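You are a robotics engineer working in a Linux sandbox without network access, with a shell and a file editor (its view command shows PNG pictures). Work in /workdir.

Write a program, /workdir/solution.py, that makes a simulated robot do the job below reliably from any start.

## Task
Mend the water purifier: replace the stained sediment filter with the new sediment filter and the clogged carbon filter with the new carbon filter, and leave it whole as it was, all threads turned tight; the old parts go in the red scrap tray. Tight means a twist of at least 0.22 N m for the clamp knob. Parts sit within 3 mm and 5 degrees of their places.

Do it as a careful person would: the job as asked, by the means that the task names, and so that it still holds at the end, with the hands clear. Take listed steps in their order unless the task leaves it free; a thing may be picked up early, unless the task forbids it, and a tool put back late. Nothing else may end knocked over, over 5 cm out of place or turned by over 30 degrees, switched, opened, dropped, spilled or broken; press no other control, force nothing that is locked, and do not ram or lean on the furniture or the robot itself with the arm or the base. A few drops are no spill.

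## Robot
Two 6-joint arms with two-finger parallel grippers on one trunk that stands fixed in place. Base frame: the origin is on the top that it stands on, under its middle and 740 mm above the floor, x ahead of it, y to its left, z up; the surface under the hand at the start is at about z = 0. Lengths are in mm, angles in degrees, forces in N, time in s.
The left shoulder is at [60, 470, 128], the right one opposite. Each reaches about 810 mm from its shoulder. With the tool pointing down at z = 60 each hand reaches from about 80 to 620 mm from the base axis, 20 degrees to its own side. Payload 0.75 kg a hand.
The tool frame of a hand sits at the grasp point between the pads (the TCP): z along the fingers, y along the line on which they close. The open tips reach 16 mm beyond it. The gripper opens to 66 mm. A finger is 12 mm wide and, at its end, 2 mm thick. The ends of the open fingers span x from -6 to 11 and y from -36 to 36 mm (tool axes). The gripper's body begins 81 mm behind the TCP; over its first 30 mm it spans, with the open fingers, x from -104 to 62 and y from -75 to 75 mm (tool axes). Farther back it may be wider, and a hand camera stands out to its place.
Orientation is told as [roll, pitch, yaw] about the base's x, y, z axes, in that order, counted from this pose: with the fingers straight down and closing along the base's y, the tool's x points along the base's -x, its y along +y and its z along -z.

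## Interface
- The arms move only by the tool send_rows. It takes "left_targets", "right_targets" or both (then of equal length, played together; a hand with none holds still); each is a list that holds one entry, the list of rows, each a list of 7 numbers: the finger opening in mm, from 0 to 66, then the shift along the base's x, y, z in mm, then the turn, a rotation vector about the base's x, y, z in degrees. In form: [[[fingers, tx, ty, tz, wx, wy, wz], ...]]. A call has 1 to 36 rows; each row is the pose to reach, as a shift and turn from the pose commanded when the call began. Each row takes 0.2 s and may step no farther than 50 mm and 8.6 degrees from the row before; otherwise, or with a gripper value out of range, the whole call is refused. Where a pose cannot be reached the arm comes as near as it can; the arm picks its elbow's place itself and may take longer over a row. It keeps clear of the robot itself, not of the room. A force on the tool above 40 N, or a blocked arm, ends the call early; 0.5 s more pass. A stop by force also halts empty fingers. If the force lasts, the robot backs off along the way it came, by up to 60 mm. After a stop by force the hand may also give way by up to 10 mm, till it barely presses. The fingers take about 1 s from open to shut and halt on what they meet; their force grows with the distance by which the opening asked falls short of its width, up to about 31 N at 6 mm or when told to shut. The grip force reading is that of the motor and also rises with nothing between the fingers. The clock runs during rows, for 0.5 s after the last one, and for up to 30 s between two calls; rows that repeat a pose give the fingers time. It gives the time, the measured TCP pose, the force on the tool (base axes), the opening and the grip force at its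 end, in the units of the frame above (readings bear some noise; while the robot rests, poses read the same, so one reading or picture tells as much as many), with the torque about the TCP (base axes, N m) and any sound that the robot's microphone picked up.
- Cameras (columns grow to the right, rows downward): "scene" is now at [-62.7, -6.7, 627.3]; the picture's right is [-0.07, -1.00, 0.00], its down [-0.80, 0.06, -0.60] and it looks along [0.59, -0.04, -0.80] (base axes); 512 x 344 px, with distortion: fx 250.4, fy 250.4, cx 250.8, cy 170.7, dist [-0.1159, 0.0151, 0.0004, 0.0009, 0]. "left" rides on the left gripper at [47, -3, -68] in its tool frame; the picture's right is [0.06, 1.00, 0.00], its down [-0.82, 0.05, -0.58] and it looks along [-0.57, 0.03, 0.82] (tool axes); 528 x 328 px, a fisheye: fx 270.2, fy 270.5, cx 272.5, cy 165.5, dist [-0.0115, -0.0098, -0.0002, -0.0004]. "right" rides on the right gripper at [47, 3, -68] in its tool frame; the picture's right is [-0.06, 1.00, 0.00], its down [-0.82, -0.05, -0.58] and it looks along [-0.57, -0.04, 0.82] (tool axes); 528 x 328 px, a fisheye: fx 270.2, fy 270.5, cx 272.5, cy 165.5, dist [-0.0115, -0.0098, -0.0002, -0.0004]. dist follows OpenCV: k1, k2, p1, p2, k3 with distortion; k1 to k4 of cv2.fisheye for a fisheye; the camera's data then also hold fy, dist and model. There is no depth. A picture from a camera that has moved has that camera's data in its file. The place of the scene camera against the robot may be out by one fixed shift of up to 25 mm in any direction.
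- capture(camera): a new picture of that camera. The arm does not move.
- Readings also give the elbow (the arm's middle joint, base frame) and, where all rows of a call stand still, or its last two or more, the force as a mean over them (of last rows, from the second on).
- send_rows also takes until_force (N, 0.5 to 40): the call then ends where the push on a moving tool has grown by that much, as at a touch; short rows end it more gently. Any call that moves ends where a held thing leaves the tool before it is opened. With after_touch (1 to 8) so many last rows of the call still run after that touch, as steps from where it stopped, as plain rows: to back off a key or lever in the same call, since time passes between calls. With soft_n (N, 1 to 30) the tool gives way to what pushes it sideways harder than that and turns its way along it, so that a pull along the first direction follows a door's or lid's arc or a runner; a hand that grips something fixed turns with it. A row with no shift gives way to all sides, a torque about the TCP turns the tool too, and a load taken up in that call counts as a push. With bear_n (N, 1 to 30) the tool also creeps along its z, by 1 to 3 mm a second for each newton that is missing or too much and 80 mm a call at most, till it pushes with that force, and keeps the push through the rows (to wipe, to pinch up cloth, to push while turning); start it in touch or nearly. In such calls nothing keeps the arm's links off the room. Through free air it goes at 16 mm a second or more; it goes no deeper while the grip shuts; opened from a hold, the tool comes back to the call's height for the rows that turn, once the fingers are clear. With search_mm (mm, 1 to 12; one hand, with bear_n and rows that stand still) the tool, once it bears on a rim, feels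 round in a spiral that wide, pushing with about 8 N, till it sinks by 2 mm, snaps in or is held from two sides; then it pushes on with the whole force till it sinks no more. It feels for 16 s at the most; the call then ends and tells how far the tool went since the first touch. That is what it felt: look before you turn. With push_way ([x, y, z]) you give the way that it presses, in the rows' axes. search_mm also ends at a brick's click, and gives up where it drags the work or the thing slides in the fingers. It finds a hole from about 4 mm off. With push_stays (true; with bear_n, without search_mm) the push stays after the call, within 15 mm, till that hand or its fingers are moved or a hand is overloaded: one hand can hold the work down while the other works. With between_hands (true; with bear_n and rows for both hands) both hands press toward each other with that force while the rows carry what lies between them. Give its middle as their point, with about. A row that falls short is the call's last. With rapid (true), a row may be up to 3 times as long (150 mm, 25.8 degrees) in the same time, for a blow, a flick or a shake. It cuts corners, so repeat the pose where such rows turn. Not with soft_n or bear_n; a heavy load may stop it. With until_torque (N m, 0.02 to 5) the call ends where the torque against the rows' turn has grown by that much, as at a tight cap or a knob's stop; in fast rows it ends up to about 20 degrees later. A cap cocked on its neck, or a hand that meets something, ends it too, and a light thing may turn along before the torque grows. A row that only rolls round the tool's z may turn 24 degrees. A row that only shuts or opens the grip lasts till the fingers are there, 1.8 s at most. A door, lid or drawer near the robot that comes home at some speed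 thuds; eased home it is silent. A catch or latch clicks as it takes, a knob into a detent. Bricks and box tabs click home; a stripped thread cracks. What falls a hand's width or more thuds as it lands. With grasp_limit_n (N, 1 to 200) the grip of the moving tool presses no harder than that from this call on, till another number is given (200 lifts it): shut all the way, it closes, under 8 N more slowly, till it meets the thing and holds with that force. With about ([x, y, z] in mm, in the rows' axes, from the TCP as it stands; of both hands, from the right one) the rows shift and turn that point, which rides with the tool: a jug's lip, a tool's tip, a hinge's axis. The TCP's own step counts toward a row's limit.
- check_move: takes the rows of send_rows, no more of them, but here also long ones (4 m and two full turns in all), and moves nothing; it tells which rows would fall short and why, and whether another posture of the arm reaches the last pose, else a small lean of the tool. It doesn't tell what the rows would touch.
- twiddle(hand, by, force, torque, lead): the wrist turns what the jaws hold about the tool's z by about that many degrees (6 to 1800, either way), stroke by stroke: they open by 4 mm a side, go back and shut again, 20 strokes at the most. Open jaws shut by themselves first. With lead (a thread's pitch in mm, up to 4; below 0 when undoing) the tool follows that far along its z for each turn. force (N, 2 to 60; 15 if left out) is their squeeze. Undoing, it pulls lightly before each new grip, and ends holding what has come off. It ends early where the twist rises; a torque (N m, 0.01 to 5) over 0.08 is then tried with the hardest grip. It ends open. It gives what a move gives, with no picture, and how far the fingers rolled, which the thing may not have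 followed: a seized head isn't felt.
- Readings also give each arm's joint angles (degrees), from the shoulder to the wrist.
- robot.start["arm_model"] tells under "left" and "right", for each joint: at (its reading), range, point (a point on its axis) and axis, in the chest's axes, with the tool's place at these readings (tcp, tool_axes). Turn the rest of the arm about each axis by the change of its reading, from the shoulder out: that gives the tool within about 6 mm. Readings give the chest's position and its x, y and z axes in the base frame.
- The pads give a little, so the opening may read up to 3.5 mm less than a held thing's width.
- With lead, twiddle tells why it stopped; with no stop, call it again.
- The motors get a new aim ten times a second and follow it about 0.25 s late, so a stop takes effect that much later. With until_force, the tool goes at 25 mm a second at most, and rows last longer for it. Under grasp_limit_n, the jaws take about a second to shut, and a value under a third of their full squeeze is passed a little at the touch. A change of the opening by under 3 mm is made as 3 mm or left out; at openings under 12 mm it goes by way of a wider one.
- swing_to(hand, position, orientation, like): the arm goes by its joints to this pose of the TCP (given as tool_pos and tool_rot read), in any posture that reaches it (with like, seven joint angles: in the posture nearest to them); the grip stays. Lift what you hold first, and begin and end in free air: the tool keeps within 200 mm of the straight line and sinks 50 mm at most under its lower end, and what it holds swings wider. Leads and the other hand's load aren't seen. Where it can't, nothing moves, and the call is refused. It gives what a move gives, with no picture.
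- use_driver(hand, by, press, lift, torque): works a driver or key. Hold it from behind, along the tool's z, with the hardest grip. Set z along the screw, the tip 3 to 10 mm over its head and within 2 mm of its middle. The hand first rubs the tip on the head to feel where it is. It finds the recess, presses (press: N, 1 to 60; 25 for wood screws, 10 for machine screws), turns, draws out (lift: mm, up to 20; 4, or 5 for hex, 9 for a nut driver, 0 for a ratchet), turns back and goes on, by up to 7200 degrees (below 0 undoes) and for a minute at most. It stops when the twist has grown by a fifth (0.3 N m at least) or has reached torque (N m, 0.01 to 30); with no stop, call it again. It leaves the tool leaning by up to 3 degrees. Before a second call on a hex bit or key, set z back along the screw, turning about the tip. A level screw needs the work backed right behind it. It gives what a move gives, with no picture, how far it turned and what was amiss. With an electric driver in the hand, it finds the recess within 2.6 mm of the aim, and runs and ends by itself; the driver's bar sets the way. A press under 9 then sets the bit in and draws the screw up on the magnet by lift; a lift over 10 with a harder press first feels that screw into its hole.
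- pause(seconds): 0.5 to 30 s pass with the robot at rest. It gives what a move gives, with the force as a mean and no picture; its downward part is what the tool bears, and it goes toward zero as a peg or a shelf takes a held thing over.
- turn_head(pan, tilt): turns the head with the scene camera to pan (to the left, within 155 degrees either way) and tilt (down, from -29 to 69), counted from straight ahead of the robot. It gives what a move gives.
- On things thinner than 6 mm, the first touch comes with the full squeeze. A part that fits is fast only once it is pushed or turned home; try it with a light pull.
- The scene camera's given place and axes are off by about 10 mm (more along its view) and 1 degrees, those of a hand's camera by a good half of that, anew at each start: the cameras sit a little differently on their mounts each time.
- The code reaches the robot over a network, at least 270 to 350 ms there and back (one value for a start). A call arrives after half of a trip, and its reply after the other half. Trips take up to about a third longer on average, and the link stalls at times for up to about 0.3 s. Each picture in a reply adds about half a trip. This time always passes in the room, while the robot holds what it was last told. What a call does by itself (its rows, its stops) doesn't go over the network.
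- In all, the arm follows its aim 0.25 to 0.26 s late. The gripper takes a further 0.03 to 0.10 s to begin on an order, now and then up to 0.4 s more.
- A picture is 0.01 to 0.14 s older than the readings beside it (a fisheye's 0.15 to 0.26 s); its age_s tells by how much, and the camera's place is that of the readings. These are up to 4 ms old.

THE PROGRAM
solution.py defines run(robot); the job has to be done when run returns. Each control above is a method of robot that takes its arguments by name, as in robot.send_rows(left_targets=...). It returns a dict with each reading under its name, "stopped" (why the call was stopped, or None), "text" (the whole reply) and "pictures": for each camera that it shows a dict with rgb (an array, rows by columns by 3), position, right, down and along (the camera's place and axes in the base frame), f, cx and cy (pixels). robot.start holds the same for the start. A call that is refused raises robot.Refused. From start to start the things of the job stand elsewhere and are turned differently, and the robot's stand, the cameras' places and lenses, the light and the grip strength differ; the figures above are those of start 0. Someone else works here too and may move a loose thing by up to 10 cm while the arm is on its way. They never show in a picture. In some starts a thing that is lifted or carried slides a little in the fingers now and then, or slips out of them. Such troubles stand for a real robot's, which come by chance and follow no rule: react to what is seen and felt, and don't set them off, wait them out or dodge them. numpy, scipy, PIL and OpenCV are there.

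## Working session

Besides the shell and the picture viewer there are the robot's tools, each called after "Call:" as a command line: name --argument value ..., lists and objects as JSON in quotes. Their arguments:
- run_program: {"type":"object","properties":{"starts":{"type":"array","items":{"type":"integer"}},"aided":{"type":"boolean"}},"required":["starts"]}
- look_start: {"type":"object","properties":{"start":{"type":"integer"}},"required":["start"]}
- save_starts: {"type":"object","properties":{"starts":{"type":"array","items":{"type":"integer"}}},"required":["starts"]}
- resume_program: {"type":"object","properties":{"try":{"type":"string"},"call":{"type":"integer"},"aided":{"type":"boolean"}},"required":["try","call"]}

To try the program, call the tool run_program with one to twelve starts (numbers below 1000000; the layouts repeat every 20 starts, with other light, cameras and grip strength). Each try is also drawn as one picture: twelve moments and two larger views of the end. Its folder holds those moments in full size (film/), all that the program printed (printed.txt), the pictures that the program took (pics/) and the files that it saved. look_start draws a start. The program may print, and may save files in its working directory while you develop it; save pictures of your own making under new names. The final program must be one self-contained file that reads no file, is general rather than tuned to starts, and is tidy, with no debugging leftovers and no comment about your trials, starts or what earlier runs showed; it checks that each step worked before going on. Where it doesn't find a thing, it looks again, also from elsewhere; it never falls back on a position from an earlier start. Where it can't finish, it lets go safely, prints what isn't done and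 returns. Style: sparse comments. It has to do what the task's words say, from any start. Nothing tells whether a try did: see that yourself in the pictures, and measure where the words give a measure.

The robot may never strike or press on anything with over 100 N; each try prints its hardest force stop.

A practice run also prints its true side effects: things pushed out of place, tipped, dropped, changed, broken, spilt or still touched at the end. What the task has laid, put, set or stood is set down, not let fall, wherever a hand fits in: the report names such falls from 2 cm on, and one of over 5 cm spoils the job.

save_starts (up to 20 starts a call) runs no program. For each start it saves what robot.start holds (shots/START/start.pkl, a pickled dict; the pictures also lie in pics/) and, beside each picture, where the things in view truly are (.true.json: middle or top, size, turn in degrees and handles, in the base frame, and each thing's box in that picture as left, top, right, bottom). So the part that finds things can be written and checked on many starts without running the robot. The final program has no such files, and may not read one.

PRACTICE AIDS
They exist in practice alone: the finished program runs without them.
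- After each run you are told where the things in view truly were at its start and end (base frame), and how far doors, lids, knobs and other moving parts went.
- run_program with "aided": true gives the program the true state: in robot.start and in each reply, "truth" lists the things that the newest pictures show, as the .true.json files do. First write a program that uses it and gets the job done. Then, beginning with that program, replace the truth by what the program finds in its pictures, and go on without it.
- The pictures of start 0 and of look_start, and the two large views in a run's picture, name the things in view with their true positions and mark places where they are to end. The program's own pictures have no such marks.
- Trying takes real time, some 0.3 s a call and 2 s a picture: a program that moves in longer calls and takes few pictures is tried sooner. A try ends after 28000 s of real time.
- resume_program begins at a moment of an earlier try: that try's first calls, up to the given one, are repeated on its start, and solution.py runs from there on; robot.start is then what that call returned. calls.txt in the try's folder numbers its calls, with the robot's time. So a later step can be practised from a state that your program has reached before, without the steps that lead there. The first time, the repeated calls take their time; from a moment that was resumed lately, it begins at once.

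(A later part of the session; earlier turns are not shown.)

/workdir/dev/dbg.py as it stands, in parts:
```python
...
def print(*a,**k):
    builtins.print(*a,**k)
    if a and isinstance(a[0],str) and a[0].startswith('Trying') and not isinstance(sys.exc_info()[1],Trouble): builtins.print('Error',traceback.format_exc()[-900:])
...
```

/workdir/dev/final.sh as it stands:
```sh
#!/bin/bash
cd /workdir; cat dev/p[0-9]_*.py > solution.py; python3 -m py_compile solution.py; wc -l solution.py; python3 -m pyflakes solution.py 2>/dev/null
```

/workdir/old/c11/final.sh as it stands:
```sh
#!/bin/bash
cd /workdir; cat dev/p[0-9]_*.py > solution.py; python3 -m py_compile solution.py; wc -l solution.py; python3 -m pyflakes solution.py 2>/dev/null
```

Call:
run_program --starts '[310,311,312,313,314,315,316,317,318,319]'

```text
start 310: the program ran to its end; ended at 1179 s after 435 calls; force stops 0; side effects: none; picture: runs/106_start310/film.png
truly, at the start (base frame, mm): water purifier middle [203.0, -21.0, 83.0], turned -168.0 degrees; new sediment filter middle [314.0, 288.0, 54.0], turned -88.0 degrees; new carbon filter middle [317.0, 216.0, 54.0], turned -88.0 degrees; membrane filter middle [200.0, -61.0, 76.0], turned -168.0 degrees; mineral filter middle [275.0, -45.0, 76.0], turned -168.0 degrees; purifier cover middle [229.0, -16.0, 164.0], turned -168.0 degrees; stained sediment filter middle [259.0, 29.0, 76.0], turned -168.0 degrees; clogged carbon filter middle [184.0, 13.0, 76.0], turned -168.0 degrees; scrap top [373.0, -307.0, 4.0], turned -86.0 degrees; red scrap tray middle [373.0, -307.0, 15.0], turned -86.0 degrees; purple spares tray middle [315.0, 252.0, 7.0], turned -88.0 degrees; purifier leaflet middle [539.0, 31.0, 133.0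], turned -96.0 degrees
truly, at the end (base frame, mm): water purifier middle [203.0, -21.0, 83.0], turned -168.0 degrees; new sediment filter middle [259.0, 29.0, 76.0], turned -150.0 degrees; new carbon filter middle [184.0, 13.0, 76.0], turned -122.0 degrees; membrane filter middle [200.0, -61.0, 76.0], turned -168.0 degrees; mineral filter middle [275.0, -45.0, 76.0], turned -168.0 degrees; purifier cover middle [229.0, -16.0, 164.0], turned -168.0 degrees; stained sediment filter middle [404.0, -270.0, 54.0], turned -157.0 degrees; clogged carbon filter middle [370.0, -333.0, 54.0], turned 164.0 degrees; scrap top [373.0, -307.0, 4.0], turned -86.0 degrees; red scrap tray middle [373.0, -307.0, 15.0], turned -86.0 degrees; purple spares tray middle [315.0, 252.0, 7.0], turned -88.0 degrees; blue shorts middle [461.0, 478.0, 34.0], its own corners (two of the hem, then the upper outer ends) [[471.0, 524.0, 1.0], [342.0, 515.0, 1.0], [343.0, 411.0, 6.0], [491.0, 385.0, 2.0]], the middle of its top edge [385.0, 458.0, 1.0], 18% lying open
The purifier is mended.

start 311: the program ran to its end; ended at 1229 s after 443 calls; force stops 0; side effects: none; picture: runs/106_start311/film.png
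truly, at the start (base frame, mm): water purifier middle [283.0, -79.0, 83.0], turned -83.0 degrees; new sediment filter middle [334.0, 329.0, 54.0], turned 177.0 degrees; new carbon filter middle [390.0, 261.0, 54.0], turned -84.0 degrees; membrane filter middle [322.0, -85.0, 76.0], turned -83.0 degrees; purifier cover middle [280.0, -51.0, 164.0], turned -83.0 degrees; stained sediment filter middle [238.0, -18.0, 76.0], turned -83.0 degrees; clogged carbon filter middle [247.0, -94.0, 76.0], turned -83.0 degrees; scrap top [388.0, -344.0, 4.0], turned -118.0 degrees; red scrap tray middle [388.0, -344.0, 15.0], turned -118.0 degrees; purple spares tray middle [386.0, 297.0, 7.0], turned -84.0 degrees; purifier leaflet middle [607.0, -37.0, 133.0], turned -90.0 degrees
truly, at the end (base frame, mm): water purifier middle [283.0, -79.0, 83.0], turned -83.0 degrees; new sediment filter middle [238.0, -19.0, 76.0], turned 159.0 degrees; new carbon filter middle [247.0, -93.0, 76.0], turned -112.0 degrees; filter head middle [281.0, -52.0, 135.0], turned -84.0 degrees; purifier cover middle [281.0, -52.0, 164.0], turned -84.0 degrees; stained sediment filter middle [422.0, -333.0, 54.0], turned 151.0 degrees; clogged carbon filter middle [349.0, -357.0, 54.0], turned -163.0 degrees; scrap top [388.0, -344.0, 4.0], turned -118.0 degrees; red scrap tray middle [388.0, -344.0, 15.0], turned -118.0 degrees; purple spares tray middle [383.0, 297.0, 7.0], turned -83.0 degrees; blue shorts middle [511.0, 528.0, 34.0], its own corners (two of the hem, then the upper outer ends) [[521.0, 574.0, 1.0], [392.0, 565.0, 1.0], [393.0, 461.0, 6.0], [541.0, 435.0, 2.0]], the middle of its top edge [435.0, 508.0, 1.0], 18% lying open
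Trying to put the filter head back: the filter head is not where it was seen.
Trying to put the filter head back: the filter head has been moved.
The purifier is mended.

start 312: the program ran to its end; ended at 1232 s after 446 calls; force stops 0; side effects: none; picture: runs/106_start312/film.png
truly, at the start (base frame, mm): water purifier middle [221.0, -52.0, 83.0], turned -75.0 degrees; new sediment filter middle [325.0, 322.0, 54.0], turned -88.0 degrees; new carbon filter middle [368.0, 251.0, 54.0], turned -74.0 degrees; purifier cover middle [214.0, -25.0, 164.0], turned -75.0 degrees; stained sediment filter middle [168.0, 2.0, 76.0], turned -75.0 degrees; clogged carbon filter middle [187.0, -72.0, 76.0], turned -75.0 degrees; scrap top [370.0, -280.0, 4.0], turned -96.0 degrees; red scrap tray middle [370.0, -280.0, 15.0], turned -96.0 degrees; purple spares tray middle [358.0, 285.0, 7.0], turned -74.0 degrees; purifier leaflet middle [592.0, -3.0, 133.0], turned -89.0 degrees
truly, at the end (base frame, mm): water purifier middle [221.0, -52.0, 83.0], turned -75.0 degrees; new sediment filter middle [167.0, 1.0, 76.0], turned -84.0 degrees; new carbon filter middle [188.0, -72.0, 76.0], turned -91.0 degrees; membrane filter middle [261.0, -52.0, 76.0], turned -75.0 degrees; mineral filter middle [241.0, 21.0, 76.0], turned -74.0 degrees; purifier cover middle [213.0, -26.0, 164.0], turned -75.0 degrees; stained sediment filter middle [403.0, -259.0, 54.0], turned -96.0 degrees; clogged carbon filter middle [343.0, -307.0, 54.0], turned -157.0 degrees; scrap top [370.0, -280.0, 4.0], turned -96.0 degrees; purple spares tray middle [358.0, 285.0, 7.0], turned -74.0 degrees; red scrap tray middle [370.0, -280.0, 15.0], turned -96.0 degrees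; blue shorts middle [511.0, 528.0, 34.0], its own corners (two of the hem, then the upper outer ends) [[521.0, 574.0, 1.0], [392.0, 565.0, 1.0], [393.0, 460.0, 6.0], [541.0, 435.0, 2.0]], the middle of its top edge [435.0, 508.0, 1.0], 18% lying open
Trying to put the clamp knob back: the clamp knob does not go onto its rod.
The purifier is mended.

start 313: the program ran to its end; ended at 1127 s after 418 calls; force stops 0; side effects: none; picture: runs/106_start313/film.png
truly, at the start (base frame, mm): water purifier middle [197.0, 10.0, 83.0], turned -134.0 degrees; new sediment filter middle [347.0, 273.0, 54.0], turned 152.0 degrees; new carbon filter middle [386.0, 204.0, 54.0], turned -91.0 degrees; membrane filter middle [218.0, -24.0, 76.0], turned -134.0 degrees; mineral filter middle [270.0, 31.0, 76.0], turned -134.0 degrees; purifier cover middle [216.0, 30.0, 164.0], turned -134.0 degrees; stained sediment filter middle [215.0, 83.0, 76.0], turned -134.0 degrees; clogged carbon filter middle [163.0, 28.0, 76.0], turned -134.0 degrees; scrap top [340.0, -267.0, 4.0], turned -81.0 degrees; purple spares tray middle [386.0, 240.0, 7.0], turned -91.0 degrees; red scrap tray middle [340.0, -267.0, 15.0], turned -81.0 degrees; purifier leaflet middle [615.0, -100.0, 133.0], turned -94.0 degrees
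truly, at the end (base frame, mm): water purifier middle [197.0, 10.0, 83.0], turned -134.0 degrees; new carbon filter middle [163.0, 29.0, 76.0], turned -107.0 degrees; membrane filter middle [218.0, -24.0, 76.0], turned -134.0 degrees; mineral filter middle [270.0, 31.0, 76.0], turned -134.0 degrees; filter head middle [216.0, 30.0, 135.0], turned -134.0 degrees; purifier cover middle [217.0, 30.0, 164.0], turned -134.0 degrees; clamp knob middle [217.0, 30.0, 162.0], turned 106.0 degrees; stained sediment filter middle [367.0, -236.0, 54.0], turned -159.0 degrees; clogged carbon filter middle [318.0, -299.0, 54.0], turned 174.0 degrees; scrap top [340.0, -266.0, 4.0], turned -81.0 degrees; red scrap tray middle [340.0, -266.0, 15.0], turned -81.0 degrees; purple spares tray middle [386.0, 240.0, 7.0], turned -91.0 degrees; blue shorts middle [511.0, 478.0, 34.0], its own corners (two of the hem, then the upper outer ends) [[521.0, 524.0, 1.0], [392.0, 515.0, 1.0], [393.0, 410.0, 6.0], [541.0, 385.0, 2.0]], the middle of its top edge [435.0, 458.0, 1.0], 18% lying open
The purifier is mended.

start 314: the program ran to its end; ended at 1089 s after 396 calls; force stops 0; side effects: none; picture: runs/106_start314/film.png
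truly, at the start (base frame, mm): water purifier middle [304.0, -10.0, 83.0], turned -70.0 degrees; new sediment filter middle [364.0, 335.0, 54.0], turned 40.0 degrees; new carbon filter middle [383.0, 266.0, 54.0], turned -89.0 degrees; mineral filter middle [318.0, 65.0, 76.0], turned -70.0 degrees; purifier cover middle [295.0, 16.0, 164.0], turned -70.0 degrees; stained sediment filter middle [246.0, 39.0, 76.0], turned -70.0 degrees; clogged carbon filter middle [272.0, -33.0, 76.0], turned -70.0 degrees; scrap top [324.0, -313.0, 4.0], turned -116.0 degrees; purple spares tray middle [382.0, 302.0, 7.0], turned -89.0 degrees; red scrap tray middle [324.0, -313.0, 15.0], turned -116.0 degrees; purifier leaflet middle [603.0, -51.0, 133.0], turned -88.0 degrees
truly, at the end (base frame, mm): water purifier middle [304.0, -10.0, 83.0], turned -70.0 degrees; new sediment filter middle [246.0, 38.0, 76.0], turned 42.0 degrees; new carbon filter middle [272.0, -33.0, 76.0], turned -131.0 degrees; membrane filter middle [343.0, -7.0, 76.0], turned -70.0 degrees; mineral filter middle [318.0, 64.0, 76.0], turned -70.0 degrees; filter head middle [295.0, 16.0, 135.0], turned -71.0 degrees; purifier cover middle [295.0, 17.0, 164.0], turned -71.0 degrees; clamp knob middle [295.0, 16.0, 162.0], turned -150.0 degrees; stained sediment filter middle [365.0, -305.0, 54.0], turned -101.0 degrees; clogged carbon filter middle [291.0, -330.0, 54.0], turned -147.0 degrees; scrap top [324.0, -313.0, 4.0], turned -116.0 degrees; red scrap tray middle [324.0, -313.0, 15.0], turned -116.0 degrees; purple spares tray middle [382.0, 302.0, 7.0], turned -89.0 degrees; blue shorts middle [511.0, 528.0, 34.0], its own corners (two of the hem, then the upper outer ends) [[521.0, 574.0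, 1.0], [392.0, 565.0, 1.0], [393.0, 460.0, 6.0], [541.0, 435.0, 2.0]], the middle of its top edge [435.0, 508.0, 1.0], 18% lying open
The purifier is mended.

start 315: the program ran to its end; ended at 1329 s after 483 calls; force stops 0; side effects: none; picture: runs/106_start315/film.png
truly, at the start (base frame, mm): water purifier middle [329.0, 0.0, 83.0], turned -116.0 degrees; new sediment filter middle [395.0, 278.0, 54.0], turned -104.0 degrees; new carbon filter middle [378.0, 208.0, 54.0], turned -104.0 degrees; membrane filter middle [359.0, -26.0, 76.0], turned -116.0 degrees; purifier cover middle [341.0, 25.0, 164.0], turned -116.0 degrees; stained sediment filter middle [324.0, 76.0, 76.0], turned -116.0 degrees; clogged carbon filter middle [291.0, 8.0, 76.0], turned -116.0 degrees; scrap top [382.0, -377.0, 4.0], turned -83.0 degrees; purple spares tray middle [386.0, 243.0, 7.0], turned -104.0 degrees; purifier leaflet middle [597.0, -116.0, 133.0], turned -85.0 degrees; red scrap tray middle [382.0, -377.0, 15.0], turned -83.0 degrees
truly, at the end (base frame, mm): water purifier middle [329.0, 0.0, 83.0], turned -116.0 degrees; new sediment filter middle [325.0, 76.0, 76.0], turned -123.0 degrees; new carbon filter middle [291.0, 8.0, 76.0], turned -138.0 degrees; membrane filter middle [359.0, -26.0, 76.0], turned -116.0 degrees; filter head middle [341.0, 26.0, 135.0], turned -116.0 degrees; purifier cover middle [341.0, 26.0, 164.0], turned -117.0 degrees; clamp knob middle [341.0, 25.0, 162.0], turned 158.0 degrees; stained sediment filter middle [407.0, -344.0, 54.0], turned -179.0 degrees; clogged carbon filter middle [358.0, -410.0, 54.0], turned -174.0 degrees; scrap top [382.0, -377.0, 4.0], turned -83.0 degrees; red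 scrap tray middle [382.0, -377.0, 15.0], turned -83.0 degrees; purple spares tray middle [386.0, 243.0, 7.0], turned -104.0 degrees; blue shorts middle [511.0, 478.0, 34.0], its own corners (two of the hem, then the upper outer ends) [[521.0, 524.0, 1.0], [392.0, 515.0, 1.0], [393.0, 410.0, 6.0], [541.0, 385.0, 2.0]], the middle of its top edge [435.0, 458.0, 1.0], 18% lying open
Trying to put the filter head back: the filter head is not where it was seen.
Trying to put the filter head back: the filter head has been moved.
The purifier is mended.

start 316: the program ran to its end; ended at 1230 s after 472 calls; force stops 0; side effects: none; picture: runs/106_start316/film.png
truly, at the start (base frame, mm): water purifier middle [344.0, 50.0, 83.0], turned -100.0 degrees; new sediment filter middle [325.0, 331.0, 54.0], turned 121.0 degrees; new carbon filter middle [328.0, 254.0, 54.0], turned -108.0 degrees; membrane filter middle [379.0, 33.0, 76.0], turned -100.0 degrees; purifier cover middle [349.0, 77.0, 164.0], turned -100.0 degrees; stained sediment filter middle [318.0, 121.0, 76.0], turned -100.0 degrees; clogged carbon filter middle [304.0, 47.0, 76.0], turned -100.0 degrees; scrap top [317.0, -307.0, 4.0], turned -104.0 degrees; purple spares tray middle [340.0, 288.0, 7.0], turned -108.0 degrees; purifier leaflet middle [569.0, -23.0, 133.0], turned -88.0 degrees; red scrap tray middle [317.0, -307.0, 15.0], turned -104.0 degrees; blue shorts middle [461.0, 528.0, 34.0], its own corners (two of the hem, then the upper outer ends) [[471.0, 574.0, 1.0], [342.0, 565.0, 1.0], [343.0, 460.0, 6.0], [491.0, 435.0, 2.0]], the middle of its top edge [385.0, 508.0, 1.0], 18% lying open
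truly, at the end (base frame, mm): water purifier middle [344.0, 50.0, 83.0], turned -100.0 degrees; new sediment filter middle [318.0, 121.0, 76.0], turned 112.0 degrees; new carbon filter middle [304.0, 47.0, 76.0], turned -134.0 degrees; purifier cover middle [349.0, 77.0, 164.0], turned -101.0 degrees; stained sediment filter middle [357.0, -289.0, 54.0], turned -163.0 degrees; clogged carbon filter middle [286.0, -328.0, 54.0], turned -150.0 degrees; scrap top [317.0, -307.0, 4.0], turned -104.0 degrees; red scrap tray middle [317.0, -307.0, 15.0], turned -104.0 degrees; purple spares tray middle [340.0, 288.0, 7.0], turned -108.0 degrees; blue shorts middle [461.0, 528.0, 34.0], its own corners (two of the hem, then the upper outer ends) [[471.0, 574.0, 1.0], [342.0, 565.0, 1.0], [343.0, 460.0, 6.0], [491.0, 435.0, 2.0]], the middle of its top edge [385.0, 508.0, 1.0], 18% lying open
Trying to put the filter head back: the filter head is not where it was seen.
Trying to put the filter head back: the filter head has been moved.
The purifier is mended.

start 317: the program ran to its end; ended at 1172 s after 421 calls; force stops 0; side effects: none; picture: runs/106_start317/film.png
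truly, at the start (base frame, mm): water purifier middle [301.0, -95.0, 83.0], turned -90.0 degrees; new sediment filter middle [331.0, 284.0, 54.0], turned -81.0 degrees; new carbon filter middle [342.0, 213.0, 54.0], turned -81.0 degrees; membrane filter middle [339.0, -105.0, 76.0], turned -90.0 degrees; mineral filter middle [340.0, -29.0, 76.0], turned -90.0 degrees; purifier cover middle [301.0, -67.0, 164.0], turned -90.0 degrees; stained sediment filter middle [264.0, -29.0, 76.0], turned -90.0 degrees; clogged carbon filter middle [263.0, -105.0, 76.0], turned -90.0 degrees; scrap top [348.0, -320.0, 4.0], turned -97.0 degrees; blue shorts middle [461.0, 478.0, 34.0], its own corners (two of the hem, then the upper outer ends) [[471.0, 524.0, 1.0], [342.0, 515.0, 1.0], [343.0, 410.0, 6.0], [491.0, 385.0, 2.0]], the middle of its top edge [385.0, 458.0, 1.0], 18% lying open; red scrap tray middle [348.0, -320.0, 15.0], turned -97.0 degrees; purifier leaflet middle [554.0, -107.0, 133.0], turned -90.0 degrees; purple spares tray middle [337.0, 248.0, 7.0], turned -81.0 degrees
truly, at the end (base frame, mm): water purifier middle [301.0, -95.0, 83.0], turned -90.0 degrees; new sediment filter middle [263.0, -28.0, 76.0], turned -90.0 degrees; new carbon filter middle [264.0, -104.0, 76.0], turned -120.0 degrees; membrane filter middle [339.0, -105.0, 76.0], turned -90.0 degrees; mineral filter middle [340.0, -29.0, 76.0], turned -90.0 degrees; filter head middle [301.0, -68.0, 135.0], turned -90.0 degrees; purifier cover middle [301.0, -67.0, 164.0], turned -90.0 degrees; stained sediment filter middle [381.0, -298.0, 54.0], turned 158.0 degrees; clogged carbon filter middle [320.0, -344.0, 54.0], turned -163.0 degrees; scrap top [348.0, -320.0, 4.0], turned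 -97.0 degrees; red scrap tray middle [348.0, -320.0, 15.0], turned -97.0 degrees; purple spares tray middle [337.0, 248.0, 7.0], turned -81.0 degrees; blue shorts middle [461.0, 478.0, 34.0], its own corners (two of the hem, then the upper outer ends) [[471.0, 524.0, 1.0], [342.0, 515.0, 1.0], [343.0, 410.0, 6.0], [491.0, 385.0, 2.0]], the middle of its top edge [385.0, 458.0, 1.0], 18% lying open
The purifier is mended.

start 318: the program ran to its end; ended at 1346 s after 491 calls; force stops 0; side effects: none; picture: runs/106_start318/film.png
truly, at the start (base frame, mm): water purifier middle [339.0, -10.0, 83.0], turned -78.0 degrees; new sediment filter middle [297.0, 296.0, 54.0], turned -18.0 degrees; new carbon filter middle [316.0, 218.0, 54.0], turned -97.0 degrees; mineral filter middle [362.0, 62.0, 76.0], turned -78.0 degrees; purifier cover middle [333.0, 17.0, 164.0], turned -78.0 degrees; stained sediment filter middle [287.0, 46.0, 76.0], turned -78.0 degrees; clogged carbon filter middle [304.0, -28.0, 76.0], turned -78.0 degrees; scrap top [278.0, -268.0, 4.0], turned -82.0 degrees; red scrap tray middle [278.0, -268.0, 15.0], turned -82.0 degrees; purple spares tray middle [320.0, 254.0, 7.0], turned -97.0 degrees; purifier leaflet middle [568.0, 14.0, 133.0], turned -93.0 degrees
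truly, at the end (base frame, mm): water purifier middle [356.0, -13.0, 83.0], turned -60.0 degrees; new sediment filter middle [290.0, 25.0, 76.0], turned 19.0 degrees; new carbon filter middle [328.0, -41.0, 76.0], turned 133.0 degrees; mineral filter middle [356.0, 62.0, 76.0], turned -60.0 degrees; purifier cover middle [342.0, 10.0, 164.0], turned -60.0 degrees; stained sediment filter middle [305.0, -233.0, 54.0], turned -6.0 degrees; clogged carbon filter middle [258.0, -299.0, 54.0], turned -52.0 degrees; scrap top [278.0, -268.0, 4.0], turned -82.0 degrees; red scrap tray middle [278.0, -268.0, 15.0], turned -82.0 degrees; purple spares tray middle [320.0, 254.0, 7.0], turned -97.0 degrees; blue shorts middle [461.0, 478.0, 34.0], its own corners (two of the hem, then the upper outer ends) [[471.0, 524.0, 1.0], [342.0, 515.0, 1.0], [343.0, 410.0, 6.0], [491.0, 385.0, 2.0]], the middle of its top edge [385.0, 458.0, 1.0], 18% lying open
Trying to unscrew the clamp knob: the clamp knob slipped out of the fingers.
The purifier is mended.

start 319: the program ran to its end; ended at 1190 s after 437 calls; force stops 0; side effects: none; picture: runs/106_start319/film.png
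truly, at the start (base frame, mm): water purifier middle [333.0, -79.0, 83.0], turned -86.0 degrees; new sediment filter middle [309.0, 331.0, 54.0], turned -143.0 degrees; new carbon filter middle [340.0, 262.0, 54.0], turned -86.0 degrees; mineral filter middle [366.0, -11.0, 76.0], turned -86.0 degrees; purifier cover middle [331.0, -51.0, 164.0], turned -86.0 degrees; stained sediment filter middle [290.0, -16.0, 76.0], turned -86.0 degrees; clogged carbon filter middle [296.0, -92.0, 76.0], turned -86.0 degrees; scrap top [340.0, -333.0, 4.0], turned -55.0 degrees; purifier leaflet middle [561.0, 42.0, 133.0], turned -94.0 degrees; purple spares tray middle [338.0, 298.0, 7.0], turned -86.0 degrees; red scrap tray middle [340.0, -333.0, 15.0], turned -55.0 degrees
truly, at the end (base frame, mm): water purifier middle [333.0, -79.0, 83.0], turned -86.0 degrees; new sediment filter middle [290.0, -16.0, 76.0], turned -157.0 degrees; new carbon filter middle [296.0, -91.0, 76.0], turned -99.0 degrees; purifier cover middle [332.0, -52.0, 164.0], turned -87.0 degrees; stained sediment filter middle [375.0, -341.0, 54.0], turned 153.0 degrees; clogged carbon filter middle [294.0, -329.0, 54.0], turned -143.0 degrees; scrap top [340.0, -333.0, 4.0], turned -55.0 degrees; red scrap tray middle [340.0, -333.0, 15.0], turned -55.0 degrees; purple spares tray middle [338.0, 298.0, 7.0], turned -86.0 degrees; blue shorts middle [461.0, 528.0, 34.0], its own corners (two of the hem, then the upper outer ends) [[471.0, 574.0, 1.0], [342.0, 565.0, 1.0], [343.0, 460.0, 6.0], [491.0, 435.0, 2.0]], the middle of its top edge [385.0, 508.0, 1.0], 18% lying open
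The purifier is mended.
```

View /workdir/runs/106_start318/film.png

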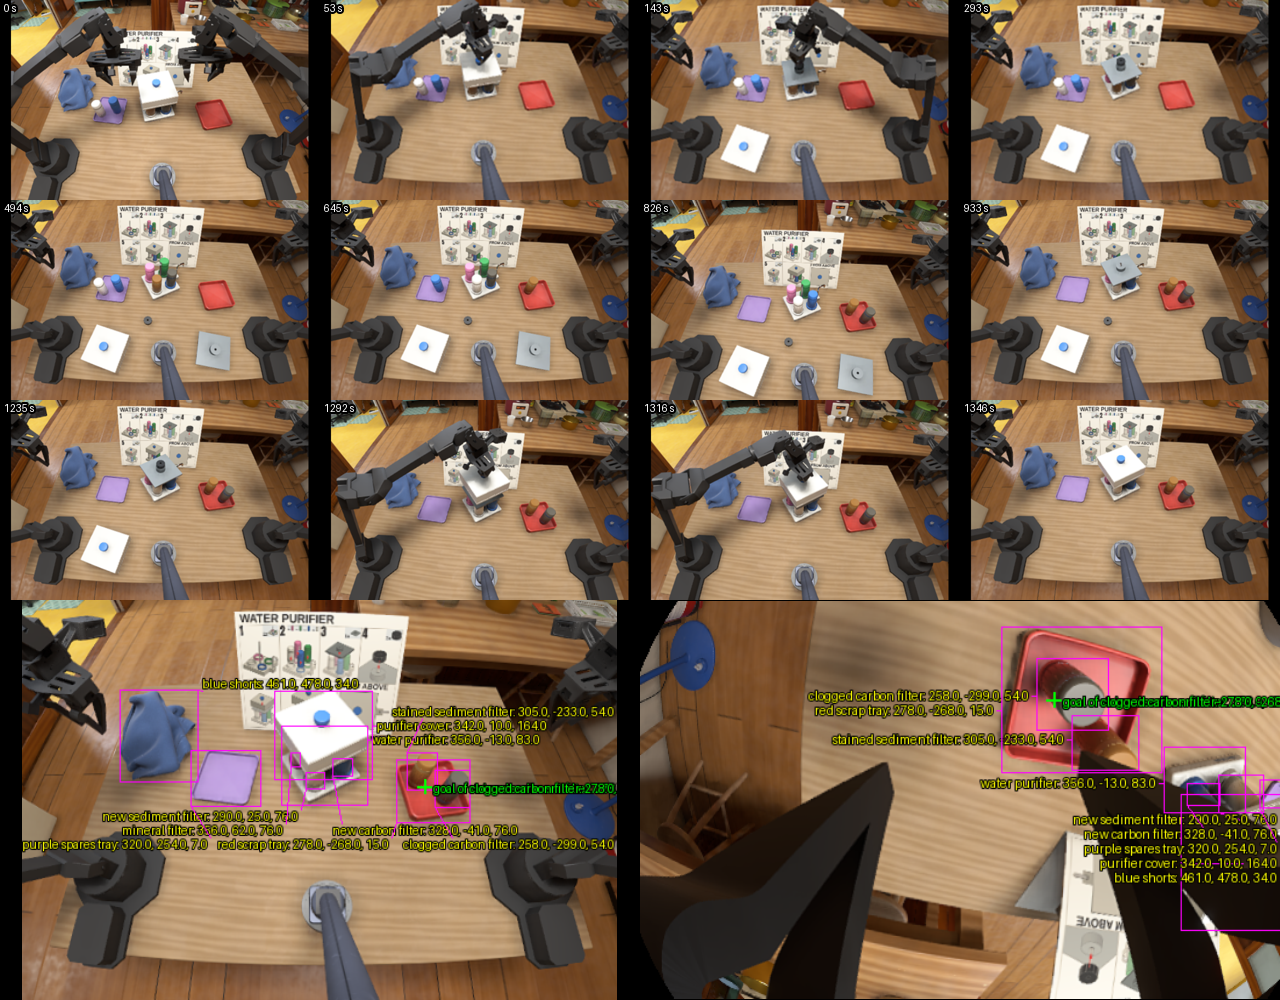

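```bash
cd /workdir; ls runs/106_start318 runs/106_start318/film; sed -n 60,175p runs/106_start318/calls.txt | cut -c1-150
```

```text
runs/106_start318:
calls.txt
film
film.png
pics
printed.txt
solution.py

runs/106_start318/film:
00_0s.png
01_53s.png
02_143s.png
03_293s.png
04_494s.png
05_645s.png
06_826s.png
07_933s.png
08_1235s.png
09_1292s.png
10_1316s.png
11_1346s.png
60 158.2 s send_rows
61 161.8 s send_rows
62 165.4 s send_rows
63 165.7 s capture
64 169.0 s send_rows
65 169.3 s capture
66 171.8 s send_rows
67 176.2 s send_rows
68 177.8 s send_rows
69 182.2 s send_rows
70 182.4 s capture
71 184.9 s send_rows
72 189.3 s send_rows
73 191.6 s send_rows
74 195.9 s send_rows
75 196.2 s capture
76 200.6 s send_rows
77 204.2 s send_rows
78 204.4 s capture
79 206.7 s send_rows
80 211.1 s send_rows
81 212.7 s send_rows
82 217.1 s send_rows
83 217.4 s capture
84 221.9 s send_rows
85 222.2 s capture
86 224.5 s send_rows
87 228.9 s send_rows
88 230.4 s send_rows
89 234.8 s send_rows
90 235.1 s capture
91 237.6 s send_rows
92 242.0 s send_rows
93 243.6 s send_rows
94 248.0 s send_rows
95 248.3 s capture
96 250.4 s send_rows
97 254.8 s send_rows
98 256.4 s send_rows
99 260.8 s send_rows
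100 261.1 s capture
101 263.7 s send_rows
102 268.1 s send_rows
103 269.9 s send_rows
104 274.4 s send_rows
105 274.6 s capture
106 277.1 s send_rows
107 279.4 s send_rows
108 282.4 s send_rows
109 285.9 s send_rows
110 287.7 s send_rows
111 289.1 s send_rows
112 293.3 s send_rows
113 293.6 s capture
114 305.2 s send_rows
115 305.5 s capture
116 323.1 s send_rows
117 327.4 s send_rows
118 327.6 s capture
119 333.7 s send_rows
120 334.0 s capture
121 338.1 s send_rows
122 338.4 s capture
123 342.4 s send_rows
124 342.7 s capture
125 348.9 s send_rows
126 352.5 s send_rows
127 356.1 s send_rows
128 356.4 s capture
129 359.9 s send_rows
130 360.2 s capture
131 364.7 s send_rows
132 368.3 s send_rows
133 371.9 s send_rows
134 372.1 s capture
135 374.5 s send_rows
136 377.5 s send_rows
137 377.8 s capture
138 380.0 s send_rows
139 384.4 s send_rows
140 387.3 s send_rows
141 387.6 s capture
142 389.5 s send_rows
143 392.3 s send_rows
144 397.9 s send_rows
145 398.2 s capture
146 400.4 s send_rows
147 403.4 s send_rows
148 405.4 s send_rows
149 407.6 s send_rows
150 409.9 s send_rows
151 410.2 s capture
152 413.3 s send_rows
153 418.3 s send_rows
154 418.6 s capture
155 423.1 s send_rows
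156 423.4 s capture
157 427.6 s send_rows
158 427.9 s capture
159 434.4 s send_rows
160 438.0 s send_rows
161 441.6 s send_rows
162 441.9 s capture
163 444.4 s send_rows
164 448.0 s send_rows
165 457.1 s send_rows
166 457.4 s capture
167 459.4 s send_rows
168 462.4 s send_rows
169 464.4 s send_rows
170 466.4 s send_rows
171 468.0 s send_rows
172 470.2 s send_rows
173 470.5 s capture
174 473.6 s send_rows
175 477.8 s send_rows
```

```bash
cd /workdir && ls runs/106_start318/pics | grep png | head -40 | tr '\n' ' '; sed -n 1,60p runs/106_start318/calls.txt | tr '\n' ';' ; cat mont.py
```

```text
000_left.png 000_right.png 000_scene.png 004_left.png 005_right.png 006_scene.png 009_right.png 012_scene.png 013_scene.png 014_scene.png 015_scene.png 016_scene.png 018_scene.png 020_left.png 023_left.png 027_left.png 033_left.png 038_left.png 044_left.png 049_left.png 055_left.png 063_left.png 067_scene.png 069_right.png 072_right.png 076_right.png 081_right.png 083_right.png 090_right.png 096_right.png 099_right.png 105_right.png 108_right.png 114_right.png 120_right.png 125_right.png 131_right.png 141_scene.png 143_left.png 147_right.png 1 3.1 s send_rows;2 6.5 s send_rows;3 6.8 s capture;4 8.0 s capture;5 9.1 s capture;6 16.1 s send_rows;7 16.3 s capture;8 23.6 s send_rows;9 23.9 s capture;10 27.9 s capture;11 30.3 s capture;12 32.6 s capture;13 33.4 s capture;14 35.4 s turn_head;15 35.7 s capture;16 39.9 s send_rows;17 40.2 s capture;18 44.7 s send_rows;19 45.0 s capture;20 49.7 s send_rows;21 53.3 s send_rows;22 53.6 s capture;23 59.0 s send_rows;24 62.6 s send_rows;25 66.2 s send_rows;26 66.5 s capture;27 70.6 s send_rows;28 74.2 s send_rows;29 77.8 s send_rows;30 78.0 s capture;31 82.0 s send_rows;32 85.6 s send_rows;33 89.2 s send_rows;34 89.5 s capture;35 93.7 s send_rows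;36 97.3 s send_rows;37 100.9 s send_rows;38 101.2 s capture;39 103.5 s send_rows;40 106.6 s send_rows;41 114.2 s send_rows;42 114.5 s capture;43 116.4 s send_rows;44 119.3 s send_rows;45 121.3 s send_rows;46 123.3 s send_rows;47 124.9 s send_rows;48 127.1 s send_rows;49 127.4 s capture;50 130.3 s send_rows;51 133.9 s send_rows;52 134.2 s capture;53 138.6 s send_rows;54 138.8 s capture;55 143.0 s send_rows;56 143.3 s capture;57 148.5 s send_rows;58 152.1 s send_rows;59 152.4 s capture;60 158.2 s send_rows;import sys,cv2,numpy as np
# mont.py out cols scale files...
out,cols,sc=sys.argv[1],int(sys.argv[2]),float(sys.argv[3])
ims=[]
for f in sys.argv[4:]:
    im=cv2.imread(f); im=cv2.resize(im,None,fx=sc,fy=sc,interpolation=cv2.INTER_CUBIC if sc>1 else cv2.INTER_AREA)
    cv2.putText(im,f.split('/')[-1][:-4],(5,15),0,0.5,(0,255,255),1); ims.append(im)
H=max(i.shape[0] for i in ims);W=max(i.shape[1] for i in ims)
ims=[cv2.copyMakeBorder(i,0,H-i.shape[0],0,W-i.shape[1],0) for i in ims]
while len(ims)%cols: ims.append(np.zeros_like(ims[0]))
cv2.imwrite(out,np.vstack([np.hstack(ims[k:k+cols]) for k in range(0,len(ims),cols)]))
```

```bash
cd /workdir/runs/106_start318/pics && ls | grep png | sed -n 40,52p | tr '\n' ' '; python3 /workdir/mont.py /workdir/v/a318.png 4 0.62 067_scene.png 069_right.png 072_right.png 076_right.png 081_right.png 083_right.png 090_right.png 096_right.png 099_right.png 105_right.png 108_right.png 114_right.png 120_right.png 125_right.png 131_right.png 141_scene.png
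```

```text
147_right.png 149_scene.png 151_right.png 153_right.png 158_right.png 160_right.png 165_right.png 168_right.png 172_right.png 177_right.png 183_right.png 187_scene.png 189_right.png 
```

View /workdir/v/a318.png

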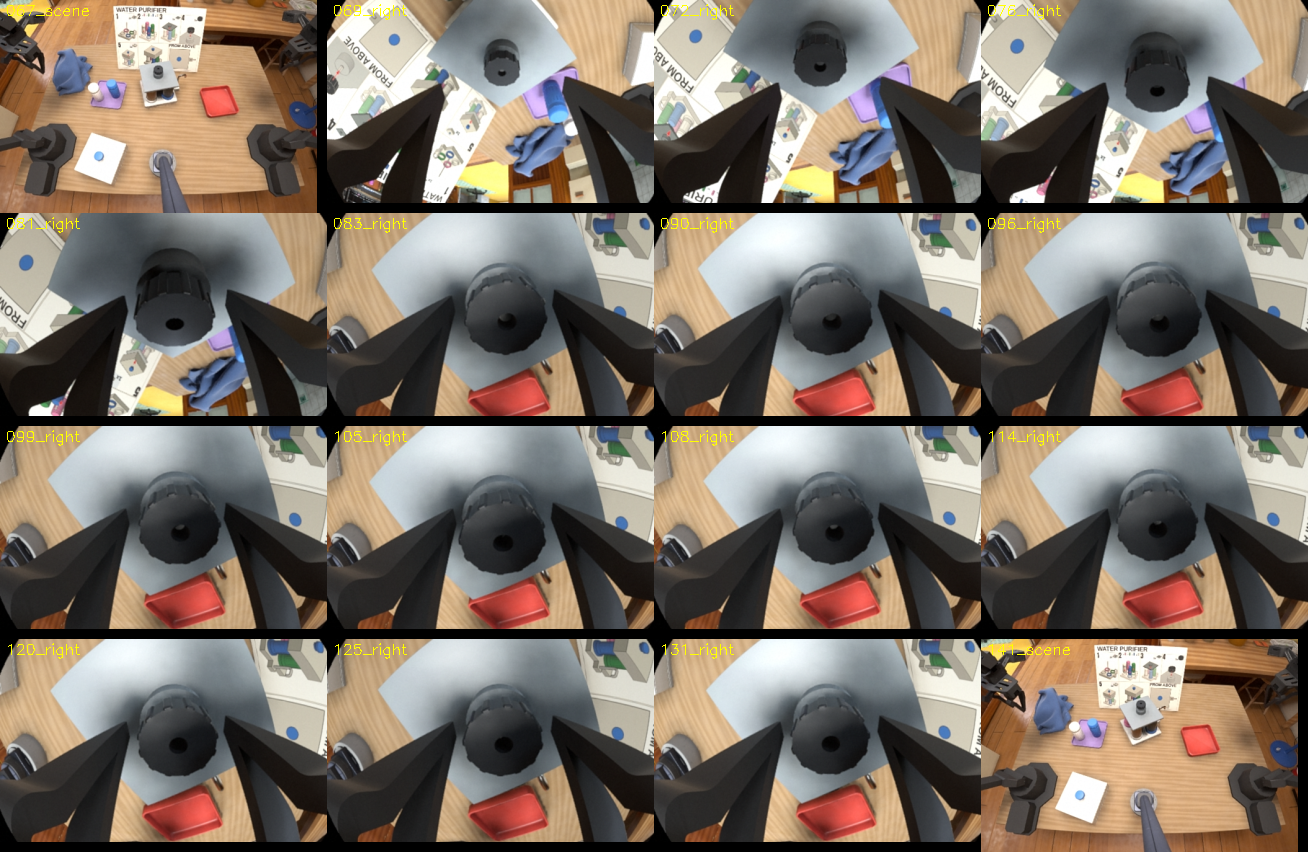

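```bash
cd /workdir && cat > solution.py <<'EOF'
def run(robot):
    s=robot.start
    print(s['text'][:900])
    for t in robot.capture(camera='scene')['truth']+robot.capture(camera='right')['truth']:
        if any(k in t['name'] for k in ('water','knob','head')): print(t['name'],t.get('centre'),t.get('yaw'),t.get('tilt'))
EOF
```

```text
(no output)
```

Call:
resume_program --try "106_start318" --call 107 --aided true

```text
start 318: the program ran to its end; ended at 280 s after 2 calls; force stops 0; side effects: wp knob is still touched; picture: runs/107_start318/film.png
truly, at the start (base frame, mm): water purifier middle [339.0, -10.0, 83.0], turned -78.0 degrees; new sediment filter middle [297.0, 296.0, 54.0], turned -18.0 degrees; new carbon filter middle [316.0, 218.0, 54.0], turned -97.0 degrees; mineral filter middle [362.0, 62.0, 76.0], turned -78.0 degrees; purifier cover middle [333.0, 17.0, 164.0], turned -78.0 degrees; stained sediment filter middle [287.0, 46.0, 76.0], turned -78.0 degrees; clogged carbon filter middle [304.0, -28.0, 76.0], turned -78.0 degrees; scrap top [278.0, -268.0, 4.0], turned -82.0 degrees; red scrap tray middle [278.0, -268.0, 15.0], turned -82.0 degrees; purple spares tray middle [320.0, 254.0, 7.0], turned -97.0 degrees; purifier leaflet middle [568.0, 14.0, 133.0], turned -93.0 degrees
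truly, at the end (base frame, mm): water purifier middle [360.0, -14.0, 83.0], turned -64.0 degrees; new sediment filter middle [297.0, 296.0, 54.0], turned -18.0 degrees; new carbon filter middle [316.0, 218.0, 54.0], turned -97.0 degrees; mineral filter middle [366.0, 61.0, 76.0], turned -64.0 degrees; filter head middle [348.0, 10.0, 136.0], turned -64.0 degrees; purifier cover middle [16.0, 231.0, 39.0], turned -107.0 degrees; clamp knob middle [348.0, 10.0, 170.0], turned -30.0 degrees; stained sediment filter middle [297.0, 27.0, 76.0], turned -64.0 degrees; clogged carbon filter middle [331.0, -41.0, 76.0], turned -64.0 degrees; scrap top [278.0, -268.0, 4.0], turned -82.0 degrees; purifier leaflet middle [568.0, 14.0, 133.0], turned -93.0 degrees; purple spares tray middle [320.0, 254.0, 7.0], turned -97.0 degrees; red scrap tray middle [278.0, -268.0, 15.0], turned -82.0 degrees; blue shorts middle [461.0, 478.0, 34.0], its own corners (two of the hem, then the upper outer ends) [[471.0, 524.0, 1.0], [342.0, 515.0, 1.0], [343.0, 410.0, 6.0], [491.0, 385.0, 2.0]], the middle of its top edge [385.0, 458.0, 1.0], 18% lying open
time_s: 279.4
left_tool_pos: [243.6, 410.6, 299.8]
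left_tool_rot: [2.1, 1.5, -21.1]
left_contact_force: [0.1, -0.3, -0.1]
left_torque: [0.02, 0.0, -0.04]
left_gripper_width: 53.8
left_grasp_force: 0.0
left_joint angles: [20.2, -28.6, 0.0, 103.2, -2.3, 106.9, -1.6]
left_elbow: [-26.1, 501.2, 420.1]
right_tool_pos: [325.2, 14.8, 187.7]
right_tool_rot: [4.7, -5.6, 42.2]
right_contact_force: [-1.3, 0.8, 0.4]
right_torque: [0.02, 0.02, -0.08]
right_gripper_width: 0.0
right_grasp_force: 16.2
right_joint angles: [60.3, 39.1, 0.0, 38.8, 2.8, 95.3, 18.3]
right_elbow: [177.0, -265.0, 323.0]
right joints allow a turn about the tool's z of: [150.0, -190.0]
chest position: [0.0, -0.1, 127.9]
chest axes: [[1.0, 0.0, 0.0], [0.0, 1.0, 0.0], [0.0, 0.0, 1.0]]
head pan, tilt: [0.0, 62.1]
stopped in row 8 (right hand): the held thing left the tool; the commanded pose is now the measured one
water purifier [360.0, -14.0, 83.0] -64.0 0
filter head [348.0, 10.0, 136.0] -64.0 0
clamp knob [348.0, 10.0, 170.0] -30.0 0
water purifier [360.0, -14.0, 83.0] -64.0 0
filter head [348.0, 10.0, 136.0] -64.0 0
clamp knob [348.0, 10.0, 170.0] -30.0 0
```

```bash
cd /workdir && cp old/final_106.py solution.py && cmp solution.py runs/106_start310/solution.py && echo same; python3 mont.py v/end106.png 4 0.62 $(for s in 310 311 312 313 314 315 316 317 318 319; do ls runs/106_start$s/film/11_*.png; done)
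```

```text
cp: cannot stat 'old/final_106.py': No such file or directory
```

View /workdir/v/end106.png

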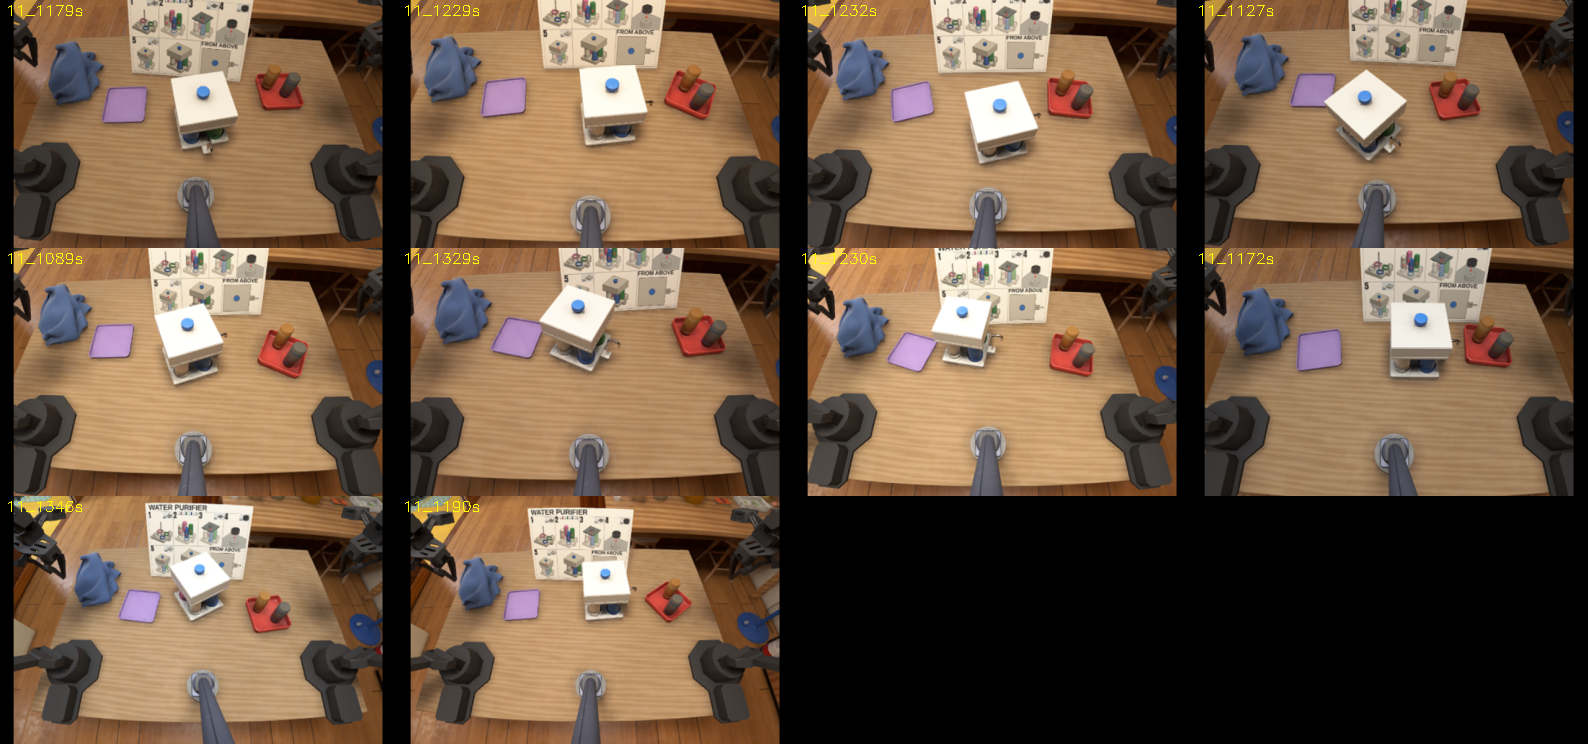

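```bash
cd /workdir && cp runs/106_start310/solution.py old/final_106.py && mkdir -p old/c15 && cp dev/p[0-9]_*.py old/c15/; dev/final.sh; echo rc=$?; cmp solution.py old/final_106.py && echo same; python3 -m pyflakes --version
```

```text
1956 solution.py
rc=1
same
python3.13: No module named pyflakes
```

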